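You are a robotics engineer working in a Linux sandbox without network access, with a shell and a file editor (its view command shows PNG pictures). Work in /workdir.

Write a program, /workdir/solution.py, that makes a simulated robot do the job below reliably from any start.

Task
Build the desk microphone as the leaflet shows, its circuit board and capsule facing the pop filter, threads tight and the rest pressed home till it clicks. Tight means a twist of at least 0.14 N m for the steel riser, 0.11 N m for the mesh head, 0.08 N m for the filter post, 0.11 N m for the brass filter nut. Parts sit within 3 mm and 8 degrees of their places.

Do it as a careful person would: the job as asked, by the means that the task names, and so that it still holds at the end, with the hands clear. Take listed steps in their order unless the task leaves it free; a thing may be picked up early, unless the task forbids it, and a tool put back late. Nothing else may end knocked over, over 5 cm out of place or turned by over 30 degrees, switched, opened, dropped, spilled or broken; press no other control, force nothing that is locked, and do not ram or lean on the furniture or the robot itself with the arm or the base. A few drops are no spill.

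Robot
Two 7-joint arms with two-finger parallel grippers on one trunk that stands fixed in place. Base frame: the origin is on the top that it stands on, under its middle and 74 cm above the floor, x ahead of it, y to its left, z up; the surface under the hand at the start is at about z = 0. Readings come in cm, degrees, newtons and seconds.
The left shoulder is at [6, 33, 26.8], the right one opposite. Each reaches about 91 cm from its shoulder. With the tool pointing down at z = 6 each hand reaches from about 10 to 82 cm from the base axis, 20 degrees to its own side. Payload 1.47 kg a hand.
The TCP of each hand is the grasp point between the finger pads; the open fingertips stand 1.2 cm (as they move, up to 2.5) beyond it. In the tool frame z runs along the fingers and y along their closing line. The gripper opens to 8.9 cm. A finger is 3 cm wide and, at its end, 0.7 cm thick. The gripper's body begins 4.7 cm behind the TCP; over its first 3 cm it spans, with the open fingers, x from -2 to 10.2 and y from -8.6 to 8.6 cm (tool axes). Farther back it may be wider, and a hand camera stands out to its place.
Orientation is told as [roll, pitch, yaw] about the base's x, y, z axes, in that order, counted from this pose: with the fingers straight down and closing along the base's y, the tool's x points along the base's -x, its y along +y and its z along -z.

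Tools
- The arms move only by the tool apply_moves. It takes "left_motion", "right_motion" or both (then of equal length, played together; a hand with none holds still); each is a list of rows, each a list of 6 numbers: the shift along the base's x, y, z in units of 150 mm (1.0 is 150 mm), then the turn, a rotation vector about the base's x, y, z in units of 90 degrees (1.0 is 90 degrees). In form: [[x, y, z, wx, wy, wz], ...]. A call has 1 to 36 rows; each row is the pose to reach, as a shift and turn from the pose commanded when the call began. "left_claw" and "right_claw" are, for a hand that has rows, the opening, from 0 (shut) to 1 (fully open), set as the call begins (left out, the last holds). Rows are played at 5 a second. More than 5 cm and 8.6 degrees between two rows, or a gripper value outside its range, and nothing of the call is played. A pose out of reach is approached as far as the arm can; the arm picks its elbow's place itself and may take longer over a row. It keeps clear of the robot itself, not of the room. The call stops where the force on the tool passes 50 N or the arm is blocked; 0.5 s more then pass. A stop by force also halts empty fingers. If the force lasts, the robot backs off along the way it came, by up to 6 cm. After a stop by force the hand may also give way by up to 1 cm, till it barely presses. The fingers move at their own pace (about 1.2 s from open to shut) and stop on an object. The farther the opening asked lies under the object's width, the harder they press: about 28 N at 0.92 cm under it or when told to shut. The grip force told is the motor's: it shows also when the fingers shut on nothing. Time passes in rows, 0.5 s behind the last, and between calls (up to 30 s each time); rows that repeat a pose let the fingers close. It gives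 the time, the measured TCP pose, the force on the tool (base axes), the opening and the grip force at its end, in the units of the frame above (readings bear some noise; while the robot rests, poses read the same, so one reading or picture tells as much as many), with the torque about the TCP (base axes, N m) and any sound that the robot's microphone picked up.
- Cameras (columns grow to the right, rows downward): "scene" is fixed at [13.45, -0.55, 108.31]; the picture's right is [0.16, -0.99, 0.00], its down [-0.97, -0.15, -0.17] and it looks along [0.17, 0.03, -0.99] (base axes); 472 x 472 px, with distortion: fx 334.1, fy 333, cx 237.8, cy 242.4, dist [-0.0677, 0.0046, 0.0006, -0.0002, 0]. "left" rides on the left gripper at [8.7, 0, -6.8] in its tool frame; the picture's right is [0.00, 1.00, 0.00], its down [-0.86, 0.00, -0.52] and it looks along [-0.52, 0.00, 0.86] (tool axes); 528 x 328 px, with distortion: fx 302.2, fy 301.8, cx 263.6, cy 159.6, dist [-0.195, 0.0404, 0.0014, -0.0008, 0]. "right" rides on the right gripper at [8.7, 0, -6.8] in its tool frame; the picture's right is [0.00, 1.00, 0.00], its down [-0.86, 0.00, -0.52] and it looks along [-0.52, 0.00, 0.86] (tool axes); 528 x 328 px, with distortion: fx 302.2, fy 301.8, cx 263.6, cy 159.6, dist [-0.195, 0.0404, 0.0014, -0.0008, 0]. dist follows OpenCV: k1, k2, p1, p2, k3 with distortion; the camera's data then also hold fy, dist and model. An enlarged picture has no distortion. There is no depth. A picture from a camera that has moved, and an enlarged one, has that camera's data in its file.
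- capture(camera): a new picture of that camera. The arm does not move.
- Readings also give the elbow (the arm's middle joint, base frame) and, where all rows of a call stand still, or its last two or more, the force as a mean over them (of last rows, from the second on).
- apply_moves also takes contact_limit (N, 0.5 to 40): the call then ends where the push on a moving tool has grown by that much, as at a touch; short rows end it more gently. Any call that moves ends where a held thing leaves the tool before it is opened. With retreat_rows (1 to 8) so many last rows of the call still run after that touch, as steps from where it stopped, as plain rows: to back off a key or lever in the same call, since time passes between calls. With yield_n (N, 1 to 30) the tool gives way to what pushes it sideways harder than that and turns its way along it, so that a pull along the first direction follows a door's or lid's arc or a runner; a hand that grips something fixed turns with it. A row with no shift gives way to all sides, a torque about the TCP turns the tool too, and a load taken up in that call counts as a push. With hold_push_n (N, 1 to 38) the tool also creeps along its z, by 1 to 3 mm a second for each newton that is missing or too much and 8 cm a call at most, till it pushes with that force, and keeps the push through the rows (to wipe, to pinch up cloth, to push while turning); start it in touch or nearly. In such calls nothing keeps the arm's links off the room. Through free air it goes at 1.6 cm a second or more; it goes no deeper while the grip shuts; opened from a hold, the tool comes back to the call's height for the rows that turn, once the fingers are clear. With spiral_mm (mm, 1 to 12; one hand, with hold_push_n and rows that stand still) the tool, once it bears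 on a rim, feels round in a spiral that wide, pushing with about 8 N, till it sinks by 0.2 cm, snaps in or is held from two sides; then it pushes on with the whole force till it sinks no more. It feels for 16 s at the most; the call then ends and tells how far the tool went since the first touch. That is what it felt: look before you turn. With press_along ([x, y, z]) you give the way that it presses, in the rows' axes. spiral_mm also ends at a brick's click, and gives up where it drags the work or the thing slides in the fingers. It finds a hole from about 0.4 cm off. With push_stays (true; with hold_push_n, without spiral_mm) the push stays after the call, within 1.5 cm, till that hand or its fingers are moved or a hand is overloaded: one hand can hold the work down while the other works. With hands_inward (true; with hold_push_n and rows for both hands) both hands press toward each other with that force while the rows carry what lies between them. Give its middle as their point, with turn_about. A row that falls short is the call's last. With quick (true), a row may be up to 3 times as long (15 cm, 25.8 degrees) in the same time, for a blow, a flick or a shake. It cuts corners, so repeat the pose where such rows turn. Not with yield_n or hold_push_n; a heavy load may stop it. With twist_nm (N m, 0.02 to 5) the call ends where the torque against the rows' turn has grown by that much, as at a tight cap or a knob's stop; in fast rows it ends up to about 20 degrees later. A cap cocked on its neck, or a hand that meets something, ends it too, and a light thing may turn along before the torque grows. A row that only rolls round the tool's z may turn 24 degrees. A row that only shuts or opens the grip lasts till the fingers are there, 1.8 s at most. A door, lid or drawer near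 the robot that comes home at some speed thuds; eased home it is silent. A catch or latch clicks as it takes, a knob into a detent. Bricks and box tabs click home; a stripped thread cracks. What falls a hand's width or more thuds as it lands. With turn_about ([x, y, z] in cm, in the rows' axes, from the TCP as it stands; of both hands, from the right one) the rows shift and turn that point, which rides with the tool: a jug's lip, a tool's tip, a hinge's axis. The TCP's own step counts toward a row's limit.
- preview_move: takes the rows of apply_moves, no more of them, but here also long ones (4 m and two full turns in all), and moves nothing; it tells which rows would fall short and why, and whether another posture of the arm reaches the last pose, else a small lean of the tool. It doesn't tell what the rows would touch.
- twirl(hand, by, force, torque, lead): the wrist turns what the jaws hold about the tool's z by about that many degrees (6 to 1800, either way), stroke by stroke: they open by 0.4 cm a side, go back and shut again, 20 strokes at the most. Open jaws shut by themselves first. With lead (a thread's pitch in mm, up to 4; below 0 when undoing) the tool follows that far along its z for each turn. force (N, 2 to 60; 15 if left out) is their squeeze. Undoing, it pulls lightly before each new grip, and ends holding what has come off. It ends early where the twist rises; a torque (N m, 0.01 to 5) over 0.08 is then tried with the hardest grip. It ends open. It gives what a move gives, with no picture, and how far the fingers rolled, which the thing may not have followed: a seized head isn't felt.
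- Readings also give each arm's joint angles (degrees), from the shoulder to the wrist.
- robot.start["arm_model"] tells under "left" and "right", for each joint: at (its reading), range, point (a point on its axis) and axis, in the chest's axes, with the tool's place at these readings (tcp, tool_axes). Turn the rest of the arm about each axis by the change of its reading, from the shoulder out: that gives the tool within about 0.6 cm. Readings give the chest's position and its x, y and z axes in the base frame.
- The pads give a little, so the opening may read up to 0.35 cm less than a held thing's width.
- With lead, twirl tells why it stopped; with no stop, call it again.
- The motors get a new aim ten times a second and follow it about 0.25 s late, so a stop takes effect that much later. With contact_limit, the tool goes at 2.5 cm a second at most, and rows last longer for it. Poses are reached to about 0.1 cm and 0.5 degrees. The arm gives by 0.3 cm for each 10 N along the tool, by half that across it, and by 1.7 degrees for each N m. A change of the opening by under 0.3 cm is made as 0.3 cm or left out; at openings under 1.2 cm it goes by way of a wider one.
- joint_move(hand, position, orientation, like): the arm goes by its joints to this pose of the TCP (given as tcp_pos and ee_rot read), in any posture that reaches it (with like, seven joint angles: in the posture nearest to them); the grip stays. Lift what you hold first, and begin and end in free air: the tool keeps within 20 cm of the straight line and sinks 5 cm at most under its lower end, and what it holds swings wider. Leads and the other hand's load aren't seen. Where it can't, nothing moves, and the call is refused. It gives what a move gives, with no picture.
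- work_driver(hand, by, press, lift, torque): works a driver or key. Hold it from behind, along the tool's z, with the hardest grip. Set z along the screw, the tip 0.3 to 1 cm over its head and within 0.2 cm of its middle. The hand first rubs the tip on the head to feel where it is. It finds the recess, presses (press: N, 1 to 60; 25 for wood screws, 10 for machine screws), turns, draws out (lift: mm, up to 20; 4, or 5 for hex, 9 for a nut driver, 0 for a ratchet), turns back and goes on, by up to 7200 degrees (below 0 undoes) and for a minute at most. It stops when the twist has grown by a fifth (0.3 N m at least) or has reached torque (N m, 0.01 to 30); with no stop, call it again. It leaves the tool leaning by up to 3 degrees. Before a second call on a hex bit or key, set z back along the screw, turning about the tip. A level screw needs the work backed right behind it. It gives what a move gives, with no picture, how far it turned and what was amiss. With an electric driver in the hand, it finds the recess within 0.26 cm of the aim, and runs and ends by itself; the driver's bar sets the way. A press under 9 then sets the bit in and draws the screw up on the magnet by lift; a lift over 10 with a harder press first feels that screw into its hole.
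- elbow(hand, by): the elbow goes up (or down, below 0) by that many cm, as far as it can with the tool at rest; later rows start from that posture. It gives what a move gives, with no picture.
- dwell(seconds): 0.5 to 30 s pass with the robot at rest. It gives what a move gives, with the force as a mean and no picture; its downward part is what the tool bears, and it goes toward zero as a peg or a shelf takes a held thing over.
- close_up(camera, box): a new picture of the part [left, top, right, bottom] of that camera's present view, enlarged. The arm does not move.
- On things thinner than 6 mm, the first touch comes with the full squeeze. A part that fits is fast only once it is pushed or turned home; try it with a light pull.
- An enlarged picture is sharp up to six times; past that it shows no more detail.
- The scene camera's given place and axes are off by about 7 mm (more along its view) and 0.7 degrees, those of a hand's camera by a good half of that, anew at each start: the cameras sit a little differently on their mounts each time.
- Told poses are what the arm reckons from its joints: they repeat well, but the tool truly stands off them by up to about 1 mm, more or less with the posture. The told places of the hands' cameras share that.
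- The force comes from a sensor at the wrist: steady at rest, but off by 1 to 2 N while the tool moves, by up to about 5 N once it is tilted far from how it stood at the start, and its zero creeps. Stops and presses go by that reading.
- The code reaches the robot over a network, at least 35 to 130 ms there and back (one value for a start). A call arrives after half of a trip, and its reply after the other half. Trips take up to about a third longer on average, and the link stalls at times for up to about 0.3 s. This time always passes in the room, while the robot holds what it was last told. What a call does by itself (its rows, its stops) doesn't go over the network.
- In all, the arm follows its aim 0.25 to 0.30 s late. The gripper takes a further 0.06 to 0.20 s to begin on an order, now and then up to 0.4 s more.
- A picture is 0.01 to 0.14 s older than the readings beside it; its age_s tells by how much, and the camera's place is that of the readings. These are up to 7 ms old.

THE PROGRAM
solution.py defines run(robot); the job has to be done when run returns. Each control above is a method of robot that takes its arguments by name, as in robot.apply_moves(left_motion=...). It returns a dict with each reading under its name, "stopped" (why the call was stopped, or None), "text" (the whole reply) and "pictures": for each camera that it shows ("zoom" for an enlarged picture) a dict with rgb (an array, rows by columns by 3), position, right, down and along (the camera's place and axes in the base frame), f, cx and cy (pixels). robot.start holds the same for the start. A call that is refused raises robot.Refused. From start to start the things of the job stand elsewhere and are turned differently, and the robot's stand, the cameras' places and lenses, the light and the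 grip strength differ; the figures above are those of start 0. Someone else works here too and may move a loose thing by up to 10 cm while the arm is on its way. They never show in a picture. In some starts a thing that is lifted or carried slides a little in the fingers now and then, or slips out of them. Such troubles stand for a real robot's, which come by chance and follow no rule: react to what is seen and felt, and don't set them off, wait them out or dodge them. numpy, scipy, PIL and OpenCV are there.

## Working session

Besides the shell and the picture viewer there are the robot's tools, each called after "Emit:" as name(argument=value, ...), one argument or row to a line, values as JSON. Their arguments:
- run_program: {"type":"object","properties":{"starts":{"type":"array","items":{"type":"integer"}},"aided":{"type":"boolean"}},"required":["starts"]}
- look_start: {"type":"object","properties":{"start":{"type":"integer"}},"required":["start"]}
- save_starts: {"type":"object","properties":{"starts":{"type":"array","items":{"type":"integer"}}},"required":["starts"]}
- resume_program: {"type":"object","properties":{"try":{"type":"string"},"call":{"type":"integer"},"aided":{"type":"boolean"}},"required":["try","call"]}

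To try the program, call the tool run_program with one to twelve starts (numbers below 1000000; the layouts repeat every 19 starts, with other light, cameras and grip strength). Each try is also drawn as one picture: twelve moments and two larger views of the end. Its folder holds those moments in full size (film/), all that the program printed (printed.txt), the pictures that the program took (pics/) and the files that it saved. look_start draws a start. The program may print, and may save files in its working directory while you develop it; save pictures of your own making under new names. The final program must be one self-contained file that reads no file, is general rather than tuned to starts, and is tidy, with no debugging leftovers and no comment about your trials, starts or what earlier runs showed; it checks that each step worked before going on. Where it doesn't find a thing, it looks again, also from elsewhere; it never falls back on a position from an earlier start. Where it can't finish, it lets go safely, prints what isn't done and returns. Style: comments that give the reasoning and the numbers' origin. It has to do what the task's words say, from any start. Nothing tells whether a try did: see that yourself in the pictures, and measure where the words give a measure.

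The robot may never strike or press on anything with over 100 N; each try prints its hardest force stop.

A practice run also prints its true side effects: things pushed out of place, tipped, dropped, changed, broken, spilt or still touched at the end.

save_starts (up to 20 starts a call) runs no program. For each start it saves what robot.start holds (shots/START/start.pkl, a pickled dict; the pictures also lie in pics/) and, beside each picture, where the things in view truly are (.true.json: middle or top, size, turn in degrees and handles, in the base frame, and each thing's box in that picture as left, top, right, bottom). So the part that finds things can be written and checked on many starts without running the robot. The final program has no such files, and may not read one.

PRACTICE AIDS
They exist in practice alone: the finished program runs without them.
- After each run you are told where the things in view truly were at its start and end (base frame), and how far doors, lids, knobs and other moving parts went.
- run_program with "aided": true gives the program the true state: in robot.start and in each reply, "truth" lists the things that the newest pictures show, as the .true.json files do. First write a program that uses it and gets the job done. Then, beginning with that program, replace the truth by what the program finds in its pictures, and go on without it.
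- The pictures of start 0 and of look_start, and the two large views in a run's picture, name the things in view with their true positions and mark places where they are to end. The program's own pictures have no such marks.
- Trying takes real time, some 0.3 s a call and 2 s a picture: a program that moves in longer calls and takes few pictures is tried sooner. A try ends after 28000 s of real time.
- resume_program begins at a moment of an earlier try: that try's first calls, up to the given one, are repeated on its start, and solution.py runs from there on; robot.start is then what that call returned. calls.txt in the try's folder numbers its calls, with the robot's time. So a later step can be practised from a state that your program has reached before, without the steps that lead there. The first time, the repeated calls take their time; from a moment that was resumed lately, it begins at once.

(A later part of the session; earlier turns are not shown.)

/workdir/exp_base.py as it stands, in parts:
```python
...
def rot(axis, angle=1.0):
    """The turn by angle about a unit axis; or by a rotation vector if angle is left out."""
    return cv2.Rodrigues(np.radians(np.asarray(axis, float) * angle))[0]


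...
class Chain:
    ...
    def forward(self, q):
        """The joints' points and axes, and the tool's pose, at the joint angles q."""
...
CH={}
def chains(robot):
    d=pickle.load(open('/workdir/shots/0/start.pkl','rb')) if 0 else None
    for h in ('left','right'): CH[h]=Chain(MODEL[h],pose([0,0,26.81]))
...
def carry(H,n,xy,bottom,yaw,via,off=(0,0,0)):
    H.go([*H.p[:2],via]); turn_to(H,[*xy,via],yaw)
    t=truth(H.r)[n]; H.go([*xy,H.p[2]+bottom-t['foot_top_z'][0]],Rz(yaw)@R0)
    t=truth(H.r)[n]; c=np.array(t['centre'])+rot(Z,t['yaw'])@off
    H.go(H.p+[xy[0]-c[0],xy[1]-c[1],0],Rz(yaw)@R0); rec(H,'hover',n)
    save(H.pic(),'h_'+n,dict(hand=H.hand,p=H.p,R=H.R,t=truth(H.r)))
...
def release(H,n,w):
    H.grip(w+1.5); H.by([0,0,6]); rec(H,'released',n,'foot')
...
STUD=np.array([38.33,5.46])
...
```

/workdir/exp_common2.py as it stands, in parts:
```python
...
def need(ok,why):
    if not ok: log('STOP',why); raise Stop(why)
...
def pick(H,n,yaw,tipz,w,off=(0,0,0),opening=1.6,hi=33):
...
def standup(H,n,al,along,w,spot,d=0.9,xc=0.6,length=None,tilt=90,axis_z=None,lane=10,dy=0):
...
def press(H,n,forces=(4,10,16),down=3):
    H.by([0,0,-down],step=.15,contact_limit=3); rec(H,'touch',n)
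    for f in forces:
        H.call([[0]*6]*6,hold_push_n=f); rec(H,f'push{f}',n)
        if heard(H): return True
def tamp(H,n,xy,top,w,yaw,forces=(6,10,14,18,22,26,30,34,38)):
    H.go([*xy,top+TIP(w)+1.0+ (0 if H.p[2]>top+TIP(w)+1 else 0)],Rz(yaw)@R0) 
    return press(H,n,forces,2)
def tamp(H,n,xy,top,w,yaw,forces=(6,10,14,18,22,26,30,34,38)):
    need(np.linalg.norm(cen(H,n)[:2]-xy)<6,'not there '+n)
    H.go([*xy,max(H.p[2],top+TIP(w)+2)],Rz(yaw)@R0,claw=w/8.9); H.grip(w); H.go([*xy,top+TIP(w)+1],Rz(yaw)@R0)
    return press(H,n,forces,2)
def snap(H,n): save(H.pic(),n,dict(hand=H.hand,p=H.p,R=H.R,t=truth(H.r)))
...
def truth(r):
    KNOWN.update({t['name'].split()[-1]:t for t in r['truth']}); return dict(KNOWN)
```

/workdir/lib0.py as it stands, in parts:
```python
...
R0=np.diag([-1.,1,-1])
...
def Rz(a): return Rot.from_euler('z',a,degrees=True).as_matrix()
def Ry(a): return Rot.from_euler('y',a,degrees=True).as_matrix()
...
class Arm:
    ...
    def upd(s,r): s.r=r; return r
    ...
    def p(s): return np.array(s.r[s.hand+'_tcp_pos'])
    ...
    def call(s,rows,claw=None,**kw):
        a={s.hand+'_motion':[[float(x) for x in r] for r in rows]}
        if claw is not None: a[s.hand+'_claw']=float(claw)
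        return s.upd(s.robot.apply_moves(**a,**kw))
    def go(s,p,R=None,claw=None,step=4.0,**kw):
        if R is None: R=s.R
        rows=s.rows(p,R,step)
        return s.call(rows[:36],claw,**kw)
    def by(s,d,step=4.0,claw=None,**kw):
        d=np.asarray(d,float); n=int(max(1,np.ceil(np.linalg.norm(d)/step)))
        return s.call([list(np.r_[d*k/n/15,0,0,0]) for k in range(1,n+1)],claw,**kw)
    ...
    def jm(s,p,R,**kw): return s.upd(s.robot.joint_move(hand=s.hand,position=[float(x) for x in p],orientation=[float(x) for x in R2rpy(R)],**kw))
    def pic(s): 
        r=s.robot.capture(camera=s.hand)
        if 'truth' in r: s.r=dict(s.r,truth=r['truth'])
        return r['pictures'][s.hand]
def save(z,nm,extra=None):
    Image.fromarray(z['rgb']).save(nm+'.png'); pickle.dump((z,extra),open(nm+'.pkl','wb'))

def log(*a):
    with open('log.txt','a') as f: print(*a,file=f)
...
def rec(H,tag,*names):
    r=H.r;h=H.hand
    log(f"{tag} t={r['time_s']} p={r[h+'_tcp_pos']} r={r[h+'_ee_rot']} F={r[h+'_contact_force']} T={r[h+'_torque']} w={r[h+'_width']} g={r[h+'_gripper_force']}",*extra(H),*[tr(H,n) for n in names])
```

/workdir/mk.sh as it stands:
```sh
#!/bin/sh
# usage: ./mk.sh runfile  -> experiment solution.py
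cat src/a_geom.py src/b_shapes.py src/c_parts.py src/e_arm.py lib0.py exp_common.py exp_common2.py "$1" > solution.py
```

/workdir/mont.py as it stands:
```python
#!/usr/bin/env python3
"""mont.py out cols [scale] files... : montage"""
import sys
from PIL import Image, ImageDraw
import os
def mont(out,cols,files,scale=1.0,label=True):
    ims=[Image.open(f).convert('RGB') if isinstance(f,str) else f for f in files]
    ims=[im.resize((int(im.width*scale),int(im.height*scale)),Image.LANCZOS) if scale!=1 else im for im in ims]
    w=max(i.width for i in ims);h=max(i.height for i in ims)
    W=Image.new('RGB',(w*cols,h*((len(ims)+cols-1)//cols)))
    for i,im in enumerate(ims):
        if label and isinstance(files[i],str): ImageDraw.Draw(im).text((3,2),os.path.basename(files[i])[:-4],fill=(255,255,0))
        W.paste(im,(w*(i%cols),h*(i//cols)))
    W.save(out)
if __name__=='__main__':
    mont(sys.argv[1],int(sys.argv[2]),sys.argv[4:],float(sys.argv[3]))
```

```bash
cd /workdir && d=$(ls -d runs/* | tail -n 1); echo $d; cut -c1-260 $d/log.txt; tail -n 2 $d/calls.txt
```

```text
runs/017_start0
now t=390.3 p=[38.36, 5.49, 19.21] r=[0.2, -0.2, -82.0] F=[-0.3, -0.6, -0.2] T=[0.09, -0.04, 0.0] w=3.08 g=0.0 ([38.4, 5.4, 11.8], 8.0, 0, [9.8, 13.8]) ([38.3, 5.4, 10.6], 8.0, 0, [7.3, 13.9])
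grip t=405.3 p=[34.08, 32.09, 4.91] r=[-0.1, 0.1, 19.7] F=[-0.1, -0.5, 0.5] T=[0.07, 0.0, 0.0] w=4.04 g=26.9 ([34.0, 32.0, 2.5], -63.0, 0, [0.0, 5.0])
hover t=411.6 p=[38.42, 5.51, 19.61] r=[0.0, 0.0, 20.2] F=[-0.2, -0.1, -0.8] T=[0.02, -0.02, -0.01] w=4.04 g=27.7 ([38.3, 5.5, 17.2], -62.0, 0, [14.7, 19.7])
in t=416.4 p=[38.42, 5.5, 15.49] r=[0.0, 0.0, 20.2] F=[0.2, -0.1, -0.1] T=[0.03, 0.03, 0.0] w=4.04 g=27.5 ([38.3, 5.5, 13.1], -62.0, 0, [10.6, 15.6])
touch t=419.3 p=[38.44, 5.47, 14.14] r=[0.0, 0.0, 20.2] F=[-0.1, -0.4, 0.5] T=[0.07, -0.01, 0.0] w=4.04 g=27.3 stopped in row 12 (left hand): the force on the tool changed by as muc ([38.4, 5.5, 11.8], -62.0, 0, [9.3, 14.2])
push4 t=421.1 p=[38.46, 5.46, 14.14] r=[0.1, 0.1, 20.2] F=[-0.5, 0.6, 2.7] T=[0.06, 0.11, 0.0] w=4.04 g=27.1 ([38.4, 5.4, 11.8], -62.0, 0, [9.3, 14.2])
push8 t=422.9 p=[38.49, 5.44, 14.14] r=[0.1, 0.1, 20.2] F=[-2.3, 2.1, 6.5] T=[0.09, 0.14, 0.0] w=4.04 g=27.1 ([38.4, 5.4, 11.8], -62.0, 0, [9.3, 14.2])
push12 t=424.7 p=[38.53, 5.43, 14.13] r=[0.0, -0.1, 20.2] F=[-2.4, 1.9, 11.4] T=[0.14, 0.11, -0.01] w=4.04 g=26.8 ([38.4, 5.4, 11.7], -62.0, 0, [9.3, 14.2])
push16 t=426.5 p=[38.54, 5.42, 14.12] r=[-0.1, -0.1, 20.1] F=[-4.0, 3.4, 15.5] T=[0.13, 0.14, -0.03] w=4.04 g=27.1 ([38.4, 5.4, 11.7], -62.0, 0, [9.2, 14.3])
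push20 t=428.4 p=[38.57, 5.42, 13.86] r=[-0.1, -0.2, 20.0] F=[-6.4, 5.1, 20.1] T=[0.22, 0.14, -0.11] w=4.04 g=26.6 ([38.4, 5.4, 11.7], -62.0, 0, [9.2, 14.3])
released t=431.0 p=[38.46, 5.49, 18.9] r=[-0.2, -0.2, 20.0] F=[0.2, -0.4, -0.1] T=[0.07, 0.03, -0.01] w=5.56 g=0.1 ([38.4, 5.4, 11.8], -62.0, 0, [9.3, 14.2]) ([40.1, 6.7, 1.4], 8.0, 0, [0.0, 2.7])
touch t=436.7 p=[38.37, 5.37, 16.68] r=[0.4, 0.2, 20.0] F=[-0.2, 0.0, 0.6] T=[0.01, 0.0, 0.0] w=3.04 g=0.0 stopped in row 10 (left hand): the force on the tool changed by as muc ([38.4, 5.4, 11.8], -62.0, 0, [9.3, 14.3])
push6 t=438.5 p=[38.39, 5.37, 16.66] r=[0.2, 0.1, 19.9] F=[-2.0, 0.3, 5.7] T=[-0.03, 0.01, 0.0] w=3.08 g=0.6 ([38.4, 5.4, 11.8], -62.0, 0, [9.2, 14.3])
push10 t=440.3 p=[38.37, 5.36, 16.65] r=[0.1, -0.1, 20.0] F=[-1.6, 1.4, 9.2] T=[0.06, 0.1, -0.01] w=3.08 g=0.7 ([38.4, 5.4, 11.7], -62.0, 0, [9.3, 14.2])
push14 t=442.1 p=[38.39, 5.34, 16.64] r=[0.2, -0.1, 20.0] F=[-3.6, 2.8, 13.5] T=[0.12, 0.11, 0.0] w=3.12 g=2.0 ([38.4, 5.4, 11.7], -62.0, 0, [9.2, 14.3])
push18 t=444.7 p=[38.48, 5.24, 16.57] r=[0.0, -0.2, 19.8] F=[-4.4, 2.3, 18.0] T=[0.16, 0.25, 0.04] w=3.2 g=4.3 ([38.4, 5.4, 11.7], -62.0, 0, [9.2, 14.3])
push22 t=447.1 p=[38.49, 5.23, 16.58] r=[0.0, -0.3, 19.8] F=[-4.1, 1.7, 21.4] T=[0.21, 0.24, 0.02] w=3.12 g=2.6 ([38.4, 5.4, 11.7], -62.0, 0, [9.2, 14.2])
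push26 t=448.7 p=[38.51, 5.2, 16.65] r=[0.1, -0.3, 19.7] F=[0.1, 0.2, 0.8] T=[0.0, 0.03, 0.0] w=3.04 g=0.2 stopped in row 5 (left hand): the held thing left the tool; the comman ([38.4, 5.4, 11.8], -62.0, 0, [9.3, 14.2])
push30 t=450.5 p=[38.61, 5.06, 16.56] r=[0.6, -0.5, 19.7] F=[-8.6, 6.2, 30.6] T=[0.66, 0.56, 0.04] w=3.28 g=6.8 ([38.4, 5.4, 11.7], -62.0, 0, [9.2, 14.2])
push34 t=452.3 p=[38.62, 5.05, 16.55] r=[0.7, -0.5, 19.7] F=[-9.9, 6.1, 34.3] T=[0.73, 0.62, 0.05] w=3.32 g=6.7 ([38.5, 5.4, 11.7], -62.0, 0, [9.2, 14.2])
push38 t=454.1 p=[38.63, 5.03, 16.54] r=[0.8, -0.5, 19.7] F=[-11.1, 7.0, 37.9] T=[0.81, 0.72, 0.07] w=3.36 g=8.3 ([38.5, 5.4, 11.7], -62.0, 0, [9.2, 14.2])
after t=455.7 p=[38.51, 5.26, 20.55] r=[-0.1, -0.4, 19.7] F=[0.1, 0.0, -0.2] T=[0.0, 0.02, 0.01] w=3.08 g=0.0 ([38.3, 5.5, 11.8], -62.0, 0, [9.3, 14.2])
grip t=468.5 p=[27.25, -18.56, 3.23] r=[0.2, -0.4, -20.4] F=[0.0, 0.0, 0.4] T=[0.02, -0.03, 0.01] w=3.28 g=27.8 ([27.2, -18.5, 1.4], -92.0, 0, [0.0, 2.8])
hover t=474.9 p=[38.36, 5.4, 18.45] r=[-0.3, -0.2, -20.4] F=[0.1, -0.3, -0.5] T=[0.05, -0.01, 0.01] w=3.28 g=27.8 ([38.3, 5.4, 16.6], -92.0, 1, [15.2, 18.0])
touch t=477.7 p=[38.37, 5.44, 17.24] r=[-0.2, -0.2, -20.4] F=[0.2, -0.3, 0.9] T=[0.05, 0.0, 0.01] w=3.28 g=28.0 stopped in row 11 (right hand): the force on the tool changed by as mu ([38.3, 5.5, 15.4], -92.0, 0, [14.0, 16.8])
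push4 t=479.5 p=[38.39, 5.47, 17.23] r=[-0.1, -0.2, -20.4] F=[-0.3, -0.9, 4.0] T=[0.06, 0.0, 0.02] w=3.28 g=27.7 ([38.4, 5.5, 15.4], -92.0, 0, [14.0, 16.8])
push8 t=481.3 p=[38.4, 5.47, 17.22] r=[0.1, -0.3, -20.4] F=[-0.6, -1.0, 8.1] T=[0.03, 0.0, 0.02] w=3.28 g=27.8 ([38.4, 5.5, 15.4], -92.0, 0, [14.0, 16.8])
push12 t=483.1 p=[38.43, 5.49, 17.21] r=[0.1, -0.3, -20.4] F=[-1.4, -2.2, 11.4] T=[-0.01, 0.06, 0.02] w=3.28 g=27.5 ([38.4, 5.5, 15.4], -92.0, 0, [14.0, 16.8])
push16 t=484.9 p=[38.46, 5.51, 17.21] r=[0.0, -0.3, -20.4] F=[-3.2, -4.3, 15.2] T=[-0.07, 0.09, 0.02] w=3.28 g=28.3 ([38.4, 5.5, 15.4], -92.0, 0, [14.0, 16.8])
push20 t=486.8 p=[38.47, 5.52, 17.2] r=[0.0, -0.3, -20.4] F=[-4.5, -6.0, 18.7] T=[-0.12, 0.13, 0.02] w=3.28 g=28.1 ([38.4, 5.5, 15.4], -92.0, 0, [14.0, 16.8])
released t=489.9 p=[38.34, 5.39, 21.99] r=[-0.2, -0.2, -20.4] F=[-0.5, -0.3, 0.0] T=[0.05, -0.09, 0.02] w=4.76 g=0.0 ([38.4, 5.5, 15.4], -92.0, 0, [14.0, 16.8]) ([40.1, 6.7, 1.4], 8.0, 0, [0.0, 2.7])
touch t=495.3 p=[38.37, 5.49, 18.53] r=[0.0, 0.4, -19.9] F=[-0.3, -0.6, 0.8] T=[0.04, -0.03, 0.02] w=1.36 g=0.8 stopped in row 9 (right hand): the force on the tool changed by as muc ([38.4, 5.5, 15.4], -91.0, 0, [14.0, 16.8])
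push6 t=497.1 p=[38.38, 5.52, 18.51] r=[0.1, 0.3, -19.9] F=[-0.8, -2.0, 6.5] T=[-0.06, 0.0, 0.02] w=1.4 g=1.4 ([38.4, 5.5, 15.4], -91.0, 0, [14.0, 16.8])
push10 t=499.0 p=[38.4, 5.54, 18.53] r=[0.0, 0.3, -19.9] F=[-2.7, -3.7, 10.3] T=[-0.1, 0.1, 0.02] w=1.44 g=2.1 ([38.4, 5.5, 15.4], -91.0, 0, [14.0, 16.8])
push14 t=500.8 p=[38.39, 5.56, 18.52] r=[0.1, 0.3, -19.9] F=[-3.2, -5.1, 13.7] T=[-0.19, 0.09, 0.02] w=1.44 g=2.4 ([38.4, 5.5, 15.4], -91.0, 0, [14.0, 16.8])
push18 t=502.6 p=[38.41, 5.55, 18.51] r=[0.2, 0.3, -19.9] F=[-4.6, -5.6, 18.2] T=[-0.21, 0.15, 0.02] w=1.44 g=2.2 ([38.4, 5.5, 15.4], -91.0, 0, [14.0, 16.8])
push22 t=505.0 p=[38.45, 5.66, 18.41] r=[0.1, 0.2, -20.2] F=[-5.1, -6.2, 20.1] T=[-0.33, 0.17, -0.01] w=1.48 g=3.2 heard: snap ([38.4, 5.5, 15.3], -91.0, 0, [13.9, 16.7])
after t=506.0 p=[38.31, 5.45, 23.18] r=[0.2, 0.4, -20.1] F=[0.1, -0.6, -0.1] T=[0.1, -0.01, 0.02] w=1.36 g=0.0 ([38.4, 5.4, 15.3], -91.0, 0, [13.9, 16.7])
233 505.0 s apply_moves
234 506.0 s apply_moves
```

```bash
cd /workdir
cat > r.py <<'EOF'
def run(robot):
    chains(robot); L=Arm(robot,'left'); A=Arm(robot,'right')
    try:
        A.by([0,0,1]); A.pic(); rec(A,'now','deck'); need(abs(truth(A.r)['deck']['centre'][2]-15.3)<.1,'diverged')
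        standup(A,'capsule',22,2.45,2.74,(26,-35),d=.234,xc=.6,tilt=99,axis_z=1.037)
        need(truth(A.r)['capsule']['tilt']<5,'capsule up')
        pick(A,'capsule',lambda y:y+90,1.3,0.92); carry(A,'capsule',STUD,17.2,-82,30)
        ok=press(A,'capsule',(4,8,12,16,20)); release(A,'capsule',1)
        if not ok:
            ok=tamp(A,'capsule',STUD,truth(A.r)['capsule']['foot_top_z'][1],0,-82); A.by([0,0,6]); rec(A,'after','capsule')
        need(ok,'capsule')
        pick(A,'ring',-100,0.1,4.2); carry(A,'ring',STUD,20.2,-20,30); A.by([0,0,-4],step=.2,contact_limit=3); rec(A,'in','ring')
        ok=press(A,'ring',(4,8,12,16,20)); release(A,'ring',4.2)
        if not ok:
            ok=tamp(A,'ring',STUD,truth(A.r)['ring']['foot_top_z'][1],3.55,-20,(6,14,22,30)); A.by([0,0,8]); rec(A,'after','ring')
        standup(A,'head',30,3.06,4.06,(26,-35),d=.92,xc=0)
        need(truth(A.r)['head']['tilt']<5,'head up')
        pick(A,'head',-20,2.5,4.06); carry(A,'head',STUD,20.2,-20,33); A.by([0,0,-4],step=.2,contact_limit=3); rec(A,'in','head')
        press(A,'head',(4,8))
        for k in range(8):
            A.upd(robot.twirl(hand='right',by=180,force=15,torque=0.16,lead=1.0)); rec(A,'twirl','head','foot','mount','frame')
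            if A.r['stopped']: break
    except Stop: pass
EOF
./mk.sh r.py
```

```text
(no output)
```

Emit:
resume_program(
  try="017_start0",
  call=234,
  aided=true,
)

```text
start 0: the program ran to its end; ended at 539 s after 21 calls; force stops 0; side effects: none; picture: runs/018_start0/film.png
truly, at the start (base frame, cm): cast microphone foot middle [40.1, 6.7, 1.4], turned 8.0 degrees; circuit board middle [22.9, 11.4, 2.0], turned -117.0 degrees; blue body sleeve middle [34.0, 32.1, 2.5], turned -63.0 degrees; red trim ring middle [11.4, -12.9, 0.3], turned 95.0 degrees; pop filter middle [39.6, -26.0, 3.9], turned 148.0 degrees; steel riser middle [20.9, 6.2, 1.1], turned 6.0 degrees; shock mount middle [35.5, 41.6, 1.3], turned 99.0 degrees; microphone frame middle [18.6, -2.4, 2.0], turned 58.0 degrees; copper capsule deck middle [27.2, -18.5, 1.4], turned -92.0 degrees; gold capsule middle [52.7, -20.6, 0.7], turned -24.0 degrees; mesh head middle [49.5, -9.1, 2.1], turned 176.0 degrees; filter post middle [57.5, -6.2, 7.2], turned -81.0 degrees; brass filter nut middle [35.0, -5.5, 0.7], turned -67.0 degrees; leaflet middle [65.6, 23.6, 13.3], turned -84.0 degrees; solder station heat knob middle [63.0, -49.1, 2.8], turned to 0.0 degrees (shut 0.0, open 270.0)
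truly, at the end (base frame, cm): cast microphone foot middle [40.1, 6.7, 1.4], turned 8.0 degrees; circuit board middle [38.4, 5.4, 11.8], turned 8.0 degrees; blue body sleeve middle [38.3, 5.5, 11.8], turned -62.0 degrees; red trim ring middle [11.4, -12.9, 0.3], turned 95.0 degrees; pop filter middle [39.6, -26.0, 3.9], turned 148.0 degrees; steel riser middle [38.4, 5.4, 4.1], turned -72.0 degrees; shock mount middle [38.4, 5.4, 6.9], turned 97.0 degrees; microphone frame middle [38.4, 5.4, 10.6], turned 8.0 degrees; copper capsule deck middle [38.4, 5.4, 15.3], turned -91.0 degrees; gold capsule middle [23.3, -32.2, 0.7], turned 134.0 degrees; mesh head middle [49.5, -9.1, 2.1], turned 176.0 degrees; filter post middle [57.5, -6.2, 7.2], turned -81.0 degrees; brass filter nut middle [35.0, -5.5, 0.7], turned -67.0 degrees; solder station heat knob middle [63.0, -49.1, 2.8], turned to 0.0 degrees (shut 0.0, open 270.0)
truly, parts that move: solder station heat knob turns from 0 (shut) to 270 (open) degrees: 0 at the start, 0 to 0 on the way, 0 at the end
```

```bash
cd /workdir && d=$(ls -d runs/* | tail -n 1); echo $d; cut -c1-400 $d/log.txt | sed 's/stopped in row [0-9]* (right hand): the force on the tool changed by as mu/CONTACT/'; tail -n 2 $d/calls.txt
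```

```text
runs/018_start0
now t=506.8 p=[38.27, 5.53, 24.2] r=[0.2, 0.4, -20.1] F=[0.1, -0.3, -0.1] T=[0.05, 0.0, 0.02] w=1.36 g=0.0 ([38.4, 5.4, 15.3], -91.0, 0, [13.9, 16.7])
grip t=517.9 p=[53.42, -20.95, 2.92] r=[0.4, -21.8, 155.5] F=[-1.1, -0.7, 1.7] T=[0.09, -0.07, -0.02] w=2.76 g=28.3 ([52.7, -20.6, 0.7], -25.0, 99, [-0.5, 1.9])
lifted t=519.5 p=[53.37, -20.99, 16.94] r=[0.3, -21.8, 155.5] F=[-0.2, -0.3, -0.1] T=[0.04, -0.05, 0.0] w=2.76 g=27.9 ([52.6, -20.7, 14.7], -25.0, 99, [13.5, 15.9])
above t=531.8 p=[28.17, -35.65, 3.42] r=[-2.0, 76.2, -17.2] F=[-4.1, -8.2, 13.0] T=[-0.31, -1.14, -0.81] w=2.76 g=28.1 ([26.0, -35.0, 2.9], -15.0, 1, [1.0, 4.9])
set t=532.5 p=[28.16, -35.61, 3.47] r=[-1.3, 76.6, -16.7] F=[-2.9, -7.6, 13.5] T=[-0.28, -1.25, -0.82] w=2.76 g=28.0 CONTACTc ([26.0, -35.0, 3.0], -15.0, 1, [1.1, 4.9])
stood t=536.0 p=[32.77, -36.77, 18.15] r=[-2.3, 76.6, -17.2] F=[-0.7, -0.6, 0.4] T=[0.02, -0.09, -0.08] w=4.32 g=0.1 ([23.3, -32.2, 0.7], 134.0, 99, [-0.5, 2.0])
STOP capsule up
254 536.0 s apply_moves
255 538.8 s apply_moves
```

```bash
cd /workdir && ls runs/018_start0/film runs/018_start0/pics; tail -n 22 runs/018_start0/calls.txt | tr '\n' ';'
```

```text
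runs/018_start0/film:
00_386s.png
01_407s.png
02_407s.png
03_430s.png
04_454s.png
05_480s.png
06_480s.png
07_505s.png
08_507s.png
09_534s.png
10_534s.png
11_539s.png

runs/018_start0/pics:
279_right.json
279_right.png
280_scene.json
280_scene.png
284_right.json
284_right.png
288_right.json
288_right.png
234 506.0 s apply_moves;235 506.8 s apply_moves;236 506.9 s capture;237 506.9 s capture;238 508.2 s apply_moves;239 511.8 s joint_move;240 513.8 s apply_moves;241 513.9 s capture;242 516.5 s apply_moves;243 517.9 s apply_moves;244 519.5 s apply_moves;245 519.6 s capture;246 520.9 s apply_moves;247 524.1 s apply_moves;248 527.3 s apply_moves;249 530.6 s apply_moves;250 531.8 s apply_moves;251 532.5 s apply_moves;252 533.7 s apply_moves;253 534.8 s apply_moves;254 536.0 s apply_moves;255 538.8 s apply_moves;
```

View /workdir/runs/018_start0/film.png

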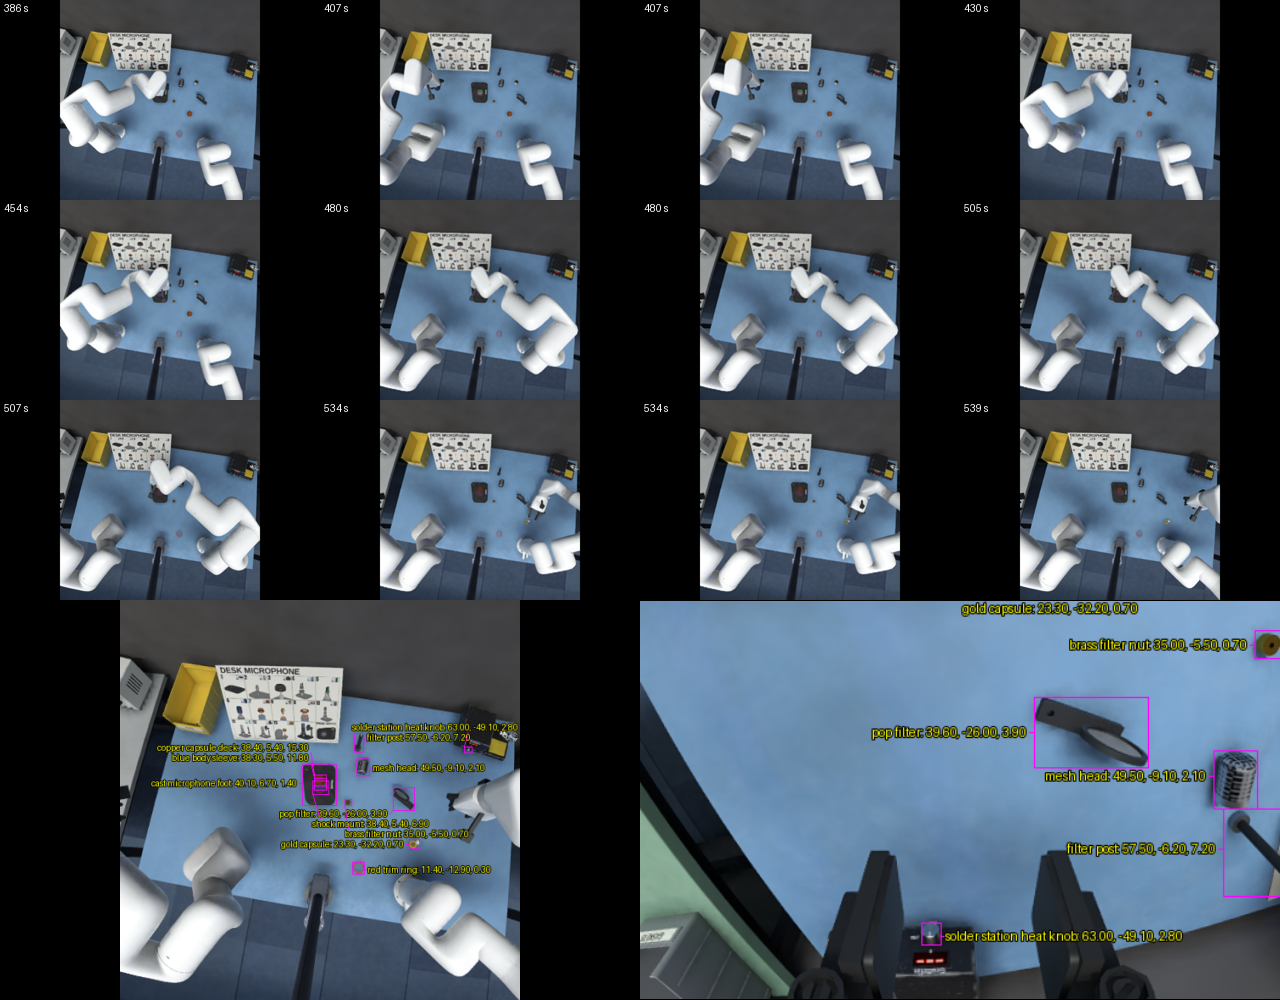

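```bash
cd /workdir && ls runs/002_start0 runs/003_start0 runs/005_start0 runs/007_start0 | tr '\n' ' ' | cut -c1-1500; python3 -c "
from PIL import Image
im=Image.open('runs/018_start0/film/09_534s.png'); print(im.size); w=im.size[0]
im.crop((int(w*.62),int(w*.3),w,int(w*.75))).resize((900,1066),Image.LANCZOS).save('pics/m.png')"
```

```text
runs/002_start0: calls.txt film film.png pics printed.txt solution.py  runs/003_start0: calls.txt film film.png pics printed.txt solution.py  runs/005_start0: calls.txt film film.png g_0_0.pkl g_0_0.png g_0_8.9.pkl g_0_8.9.png g_90_0.pkl g_90_0.png g_90_2.5.pkl g_90_2.5.png g_90_5.pkl g_90_5.png g_90_8.9.pkl g_90_8.9.png own_0.pkl own_0.png own_2.5.pkl own_2.5.png own_5.pkl own_5.png own_8.9.pkl own_8.9.png pics printed.txt solution.py  runs/007_start0: c_board_00.pkl c_board_00.png c_board_01.pkl c_board_01.png c_board_02.pkl c_board_02.png c_board_03.pkl c_board_03.png c_board_04.pkl c_board_04.png c_board_05.pkl c_board_05.png c_board_06.pkl c_board_06.png c_board_07.pkl c_board_07.png c_board_08.pkl c_board_08.png c_board_09.pkl c_board_09.png c_board_10.pkl c_board_10.png c_board_11.pkl c_board_11.png c_sleeve_00.pkl c_sleeve_00.png c_sleeve_01.pkl c_sleeve_01.png c_sleeve_02.pkl c_sleeve_02.png c_sleeve_03.pkl c_sleeve_03.png c_sleeve_04.pkl c_sleeve_04.png c_sleeve_05.pkl c_sleeve_05.png c_sleeve_06.pkl c_sleeve_06.png c_sleeve_07.pkl c_sleeve_07.png c_sleeve_08.pkl c_sleeve_08.png c_sleeve_09.pkl c_sleeve_09.png c_sleeve_10.pkl c_sleeve_10.png c_sleeve_11.pkl c_sleeve_11.png calls.txt film film.png pics printed.txt solution.py 
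(640, 400)
```

View /workdir/pics/m.png

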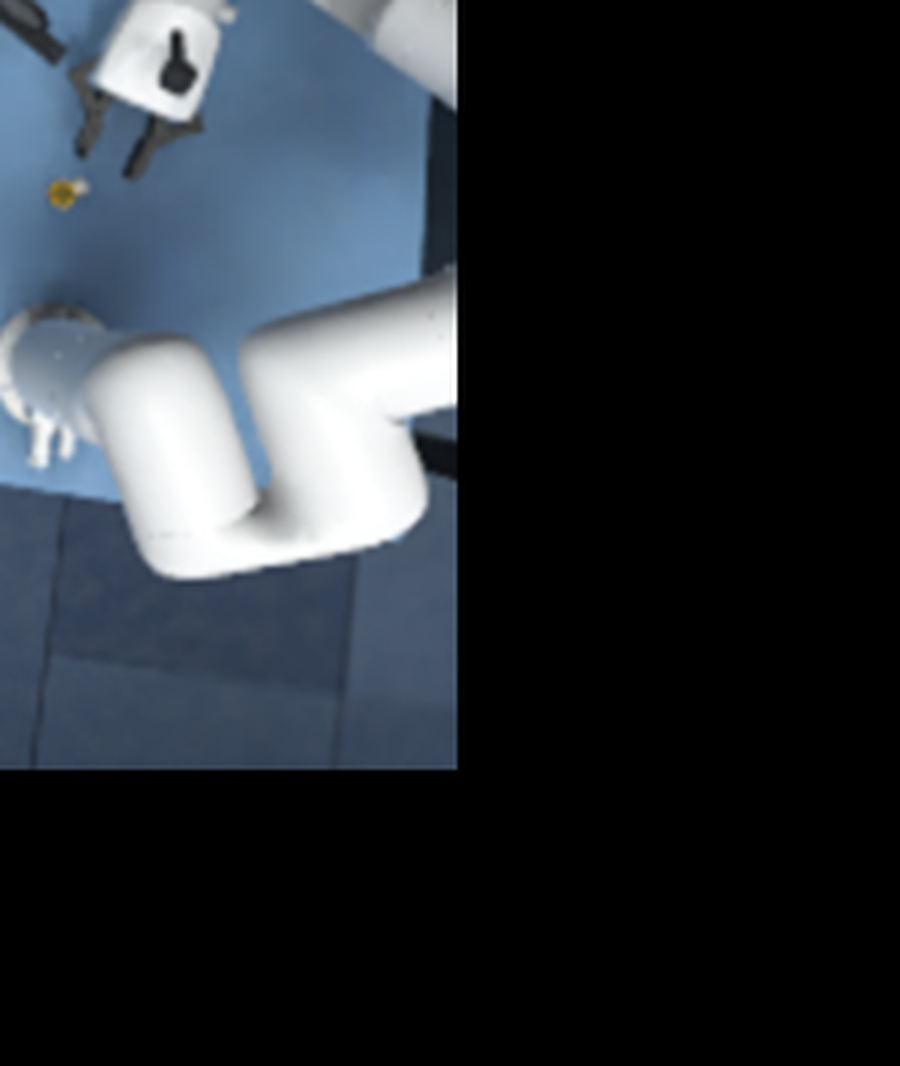

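```bash
cd /workdir && python3 mont.py pics/m.png 2 1.3 runs/005_start0/g_0_0.png runs/005_start0/g_0_8.9.png runs/005_start0/g_90_0.png runs/005_start0/g_90_5.png; python3 -c "
from PIL import Image
im=Image.open('runs/018_start0/film/09_534s.png'); im.resize((1280,800),Image.LANCZOS).save('pics/m2.png')"
```

```text
(no output)
```

View /workdir/pics/m.png

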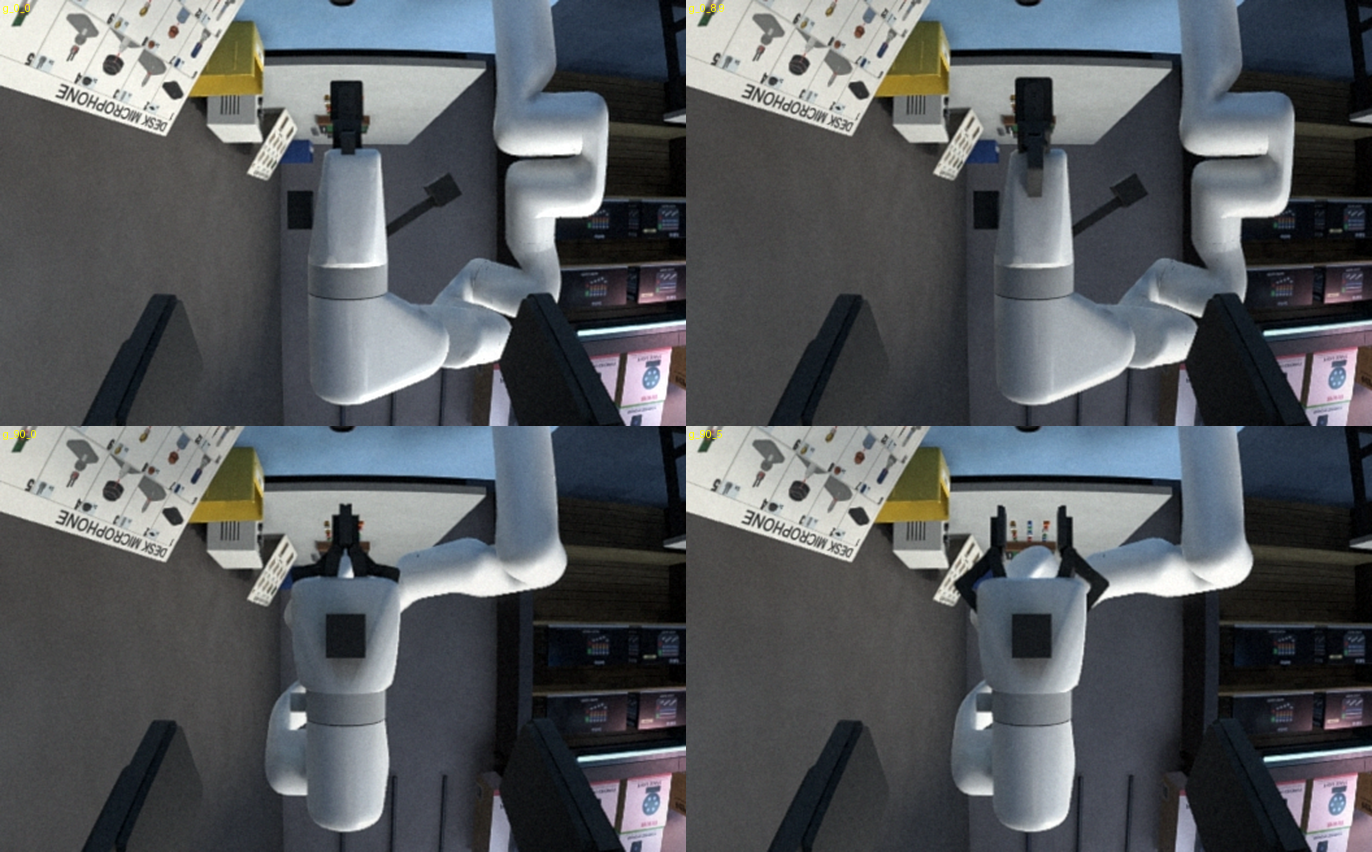

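View /workdir/pics/m2.png

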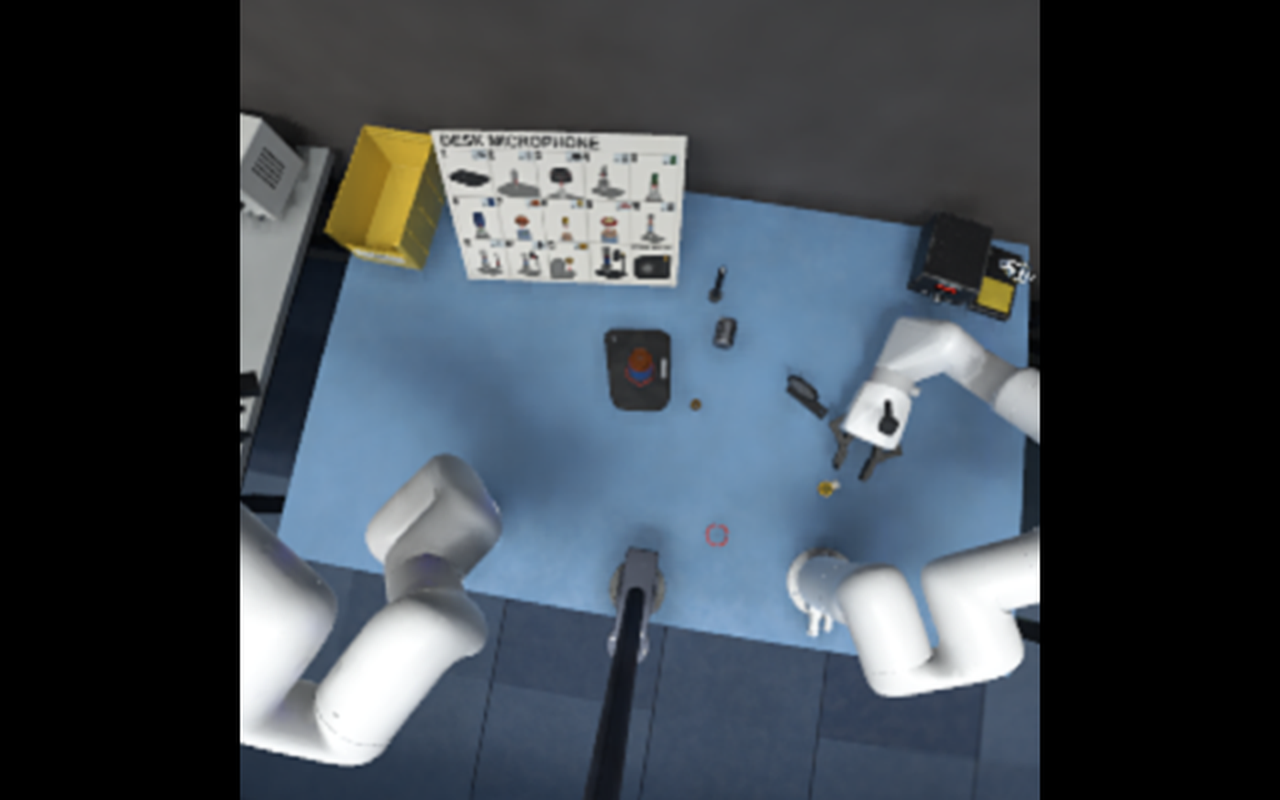

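```bash
cd /workdir && cat > r.py <<'EOF'
def st(A,tag):
    rec(A,tag,'capsule'); q=A.r['right_joint angles']; P,_,T=CH['right'].forward(q); log('   q',q,'elbow',A.r['right_elbow'],'pts',np.round(P[3:],1).tolist())
def run(robot):
    chains(robot); L=Arm(robot,'left'); A=Arm(robot,'right')
    try:
        st(A,'now'); p=A.p; R=A.R
        A.by([0,0,-6.5],step=1); st(A,'down'); 
        A.by([0,0,-3.5],step=.15,contact_limit=2); st(A,'touch')
        A.by([0,0,4]); A.upd(robot.elbow(hand='right',by=30)); st(A,'elbow')
        A.by([0,0,-5],step=.15,contact_limit=2); st(A,'touch')
        snap(A,'x')
    except Stop: pass
EOF
./mk.sh r.py
```

```text
(no output)
```

Emit:
resume_program(
  try="018_start0",
  call=249,
  aided=true,
)

```text
start 0: the program ran to its end; ended at 546 s after 6 calls; force stops 0; side effects: none; picture: runs/019_start0/film.png
truly, at the start (base frame, cm): cast microphone foot middle [40.1, 6.7, 1.4], turned 8.0 degrees; circuit board middle [22.9, 11.4, 2.0], turned -117.0 degrees; blue body sleeve middle [34.0, 32.1, 2.5], turned -63.0 degrees; red trim ring middle [11.4, -12.9, 0.3], turned 95.0 degrees; pop filter middle [39.6, -26.0, 3.9], turned 148.0 degrees; steel riser middle [20.9, 6.2, 1.1], turned 6.0 degrees; shock mount middle [35.5, 41.6, 1.3], turned 99.0 degrees; microphone frame middle [18.6, -2.4, 2.0], turned 58.0 degrees; copper capsule deck middle [27.2, -18.5, 1.4], turned -92.0 degrees; gold capsule middle [52.7, -20.6, 0.7], turned -24.0 degrees; mesh head middle [49.5, -9.1, 2.1], turned 176.0 degrees; filter post middle [57.5, -6.2, 7.2], turned -81.0 degrees; brass filter nut middle [35.0, -5.5, 0.7], turned -67.0 degrees; leaflet middle [65.6, 23.6, 13.3], turned -84.0 degrees; solder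 station heat knob middle [63.0, -49.1, 2.8], turned to 0.0 degrees (shut 0.0, open 270.0)
truly, at the end (base frame, cm): cast microphone foot middle [40.1, 6.7, 1.4], turned 8.0 degrees; blue body sleeve middle [38.3, 5.5, 11.8], turned -62.0 degrees; red trim ring middle [11.4, -12.9, 0.3], turned 95.0 degrees; pop filter middle [39.6, -26.0, 3.9], turned 148.0 degrees; shock mount middle [38.4, 5.4, 6.9], turned 97.0 degrees; copper capsule deck middle [38.4, 5.4, 15.3], turned -91.0 degrees; gold capsule middle [45.6, -20.2, 0.7], turned -139.0 degrees; mesh head middle [49.5, -9.1, 2.1], turned 176.0 degrees; filter post middle [57.5, -6.2, 7.2], turned -81.0 degrees; brass filter nut middle [35.0, -5.5, 0.7], turned -67.0 degrees; solder station heat knob middle [63.0, -49.1, 2.8], turned to 0.0 degrees (shut 0.0, open 270.0)
truly, parts that move: solder station heat knob turns from 0 (shut) to 270 (open) degrees: 0 at the start, 0 to 0 on the way, 0 at the end
```

```bash
cd /workdir && d=$(ls -d runs/* | tail -n 1); echo $d; cut -c1-400 $d/log.txt | sed 's/stopped in row [0-9]* (right hand): the force on the tool changed by as mu/CONTACT/'; tail -n 2 $d/calls.txt
```

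```text
runs/019_start0
now t=530.9 p=[28.16, -35.53, 12.39] r=[-3.1, 76.8, -18.4] F=[-0.5, -0.9, 0.3] T=[0.03, -0.08, -0.12] w=0.0 g=22.8 ([45.6, -20.2, 0.7], -139.0, 99, [-0.5, 2.0])
   q [109.7, -58.9, -115.2, 115.6, -16.4, 115.5, -136.9] elbow [19.31, -56.11, 40.0] pts [[19.3, -56.1, 40.0], [48.8, -46.5, 23.5], [48.8, -46.5, 23.5], [42.2, -39.4, 15.8]]
down t=532.9 p=[28.2, -35.55, 5.89] r=[-3.0, 76.8, -18.4] F=[-0.3, -0.5, 0.3] T=[0.01, -0.07, -0.06] w=0.0 g=23.0 ([45.6, -20.2, 0.7], -139.0, 99, [-0.5, 2.0])
   q [114.1, -65.2, -122.3, 113.3, -22.4, 110.5, -138.5] elbow [21.41, -56.48, 36.61] pts [[21.4, -56.5, 36.6], [48.8, -46.4, 17.1], [48.8, -46.4, 17.1], [42.3, -39.4, 9.3]]
touch t=537.3 p=[28.19, -35.55, 3.46] r=[-2.9, 76.6, -18.3] F=[-0.2, -0.5, 0.7] T=[0.02, -0.11, -0.04] w=0.0 g=22.7 CONTACT ([45.6, -20.2, 0.7], -139.0, 99, [-0.5, 2.0])
   q [115.2, -68.2, -124.1, 112.0, -24.9, 109.0, -138.6] elbow [22.0, -56.68, 35.0] pts [[22.0, -56.8, 35.0], [48.8, -46.3, 14.8], [48.8, -46.3, 14.8], [42.3, -39.4, 7.0]]
elbow t=539.6 p=[28.19, -35.47, 7.47] r=[-2.9, 76.9, -18.2] F=[-0.7, -0.5, 0.3] T=[0.02, -0.08, -0.08] w=0.0 g=23.1 right hand out of reach, approached as far as the arm can: row 1 ([45.6, -20.2, 0.7], -139.0, 99, [-0.5, 2.0])
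   q [153.2, -38.0, -163.8, 115.7, -1.0, 104.3, -169.6] elbow [26.33, -41.59, 46.81] pts [[26.3, -41.6, 46.8], [49.4, -42.6, 20.4], [49.4, -42.6, 20.4], [42.3, -39.3, 10.9]]
touch t=546.0 p=[28.21, -35.51, 3.52] r=[-3.0, 76.8, -18.3] F=[-0.8, -0.6, 0.4] T=[0.01, -0.1, -0.09] w=0.0 g=23.0 CONTACT ([45.6, -20.2, 0.7], -139.0, 99, [-0.5, 2.0])
   q [130.8, -53.1, -141.0, 113.3, -13.8, 102.8, -154.0] elbow [25.4, -50.39, 41.09] pts [[25.4, -50.4, 41.1], [49.0, -44.5, 15.8], [49.0, -44.5, 15.8], [42.3, -39.3, 6.9]]
254 546.0 s apply_moves
255 546.0 s capture
```

```bash
cd /workdir && cat > r.py <<'EOF'
def run(robot):
    chains(robot); L=Arm(robot,'left'); A=Arm(robot,'right')
    A.by([0,0,12]); out=[]
    for w,phis in ((0,(0,30,-30,60,-60,90,-90,135,180)),(5,(90,))):
      for phi in phis:
        tilts=(45,55,65,75,85) if abs(phi)<100 else (15,25,35,50)
        for i,tilt in enumerate(tilts):
            R=Rz(-25)@Ry(tilt)@R0@rot(Z,phi); p=np.array([30,-42,0.])
            if i==0:
                A.go([*A.p[:2],24],claw=w/8.9)
                try: jm(A,p+[0,0,24],R)
                except Exception as e: log('refused',phi,e); break
                A.go(p+[0,0,8 if abs(phi)<100 else 5],R)
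            else: A.go(p+[0,0,A.p[2]+(4.5 if abs(phi)<100 else 4.5)],R)
            F0=np.array(A.r['right_contact_force']); T0=np.array(A.r['right_torque'])
            A.by([0,0,-min(7,A.p[2])],step=.2,contact_limit=3); z=A.p[2]; st=A.r['stopped']
            A.call([[0,0,-.25/15,0,0,0]]*4)
            F=np.array(A.r['right_contact_force'])-F0; T=np.array(A.r['right_torque'])-T0
            r=np.array([(-T[1]*100-z*F[0])/F[2],(T[0]*100-z*F[1])/F[2],-z])
            log(w,phi,tilt,'z',z,'F',F.round(1),'tool pt',(A.R.T@r).round(1),'' if st else 'NO TOUCH'); out.append((w,A.p,A.R,z,F,T))
            A.by([0,0,1])
    pickle.dump(out,open('probe.pkl','wb'))
EOF
./mk.sh r.py
```

```text
(no output)
```

Emit:
resume_program(
  try="018_start0",
  call=249,
  aided=true,
)

```text
start 0: the program ran to its end; ended at 1028 s after 213 calls; force stops 0; side effects: none; picture: runs/020_start0/film.png
truly, at the start (base frame, cm): cast microphone foot middle [40.1, 6.7, 1.4], turned 8.0 degrees; circuit board middle [22.9, 11.4, 2.0], turned -117.0 degrees; blue body sleeve middle [34.0, 32.1, 2.5], turned -63.0 degrees; red trim ring middle [11.4, -12.9, 0.3], turned 95.0 degrees; pop filter middle [39.6, -26.0, 3.9], turned 148.0 degrees; steel riser middle [20.9, 6.2, 1.1], turned 6.0 degrees; shock mount middle [35.5, 41.6, 1.3], turned 99.0 degrees; microphone frame middle [18.6, -2.4, 2.0], turned 58.0 degrees; copper capsule deck middle [27.2, -18.5, 1.4], turned -92.0 degrees; gold capsule middle [52.7, -20.6, 0.7], turned -24.0 degrees; mesh head middle [49.5, -9.1, 2.1], turned 176.0 degrees; filter post middle [57.5, -6.2, 7.2], turned -81.0 degrees; brass filter nut middle [35.0, -5.5, 0.7], turned -67.0 degrees; leaflet middle [65.6, 23.6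, 13.3], turned -84.0 degrees; solder station heat knob middle [63.0, -49.1, 2.8], turned to 0.0 degrees (shut 0.0, open 270.0)
truly, at the end (base frame, cm): cast microphone foot middle [40.1, 6.7, 1.4], turned 8.0 degrees; blue body sleeve middle [38.3, 5.5, 11.8], turned -62.0 degrees; red trim ring middle [11.4, -12.9, 0.3], turned 95.0 degrees; pop filter middle [39.6, -26.0, 3.9], turned 148.0 degrees; shock mount middle [38.4, 5.4, 6.9], turned 97.0 degrees; copper capsule deck middle [38.4, 5.4, 15.3], turned -91.0 degrees; gold capsule middle [45.6, -20.2, 0.7], turned -139.0 degrees; mesh head middle [49.5, -9.1, 2.1], turned 176.0 degrees; filter post middle [57.5, -6.2, 7.2], turned -81.0 degrees; brass filter nut middle [35.0, -5.5, 0.7], turned -67.0 degrees; solder station heat knob middle [63.0, -49.1, 2.8], turned to 0.0 degrees (shut 0.0, open 270.0); solder station middle [70.2, -55.2, 6.8], turned -100.0 degrees
truly, parts that move: solder station heat knob turns from 0 (shut) to 270 (open) degrees: 0 at the start, 0 to 0 on the way, 0 at the end
```

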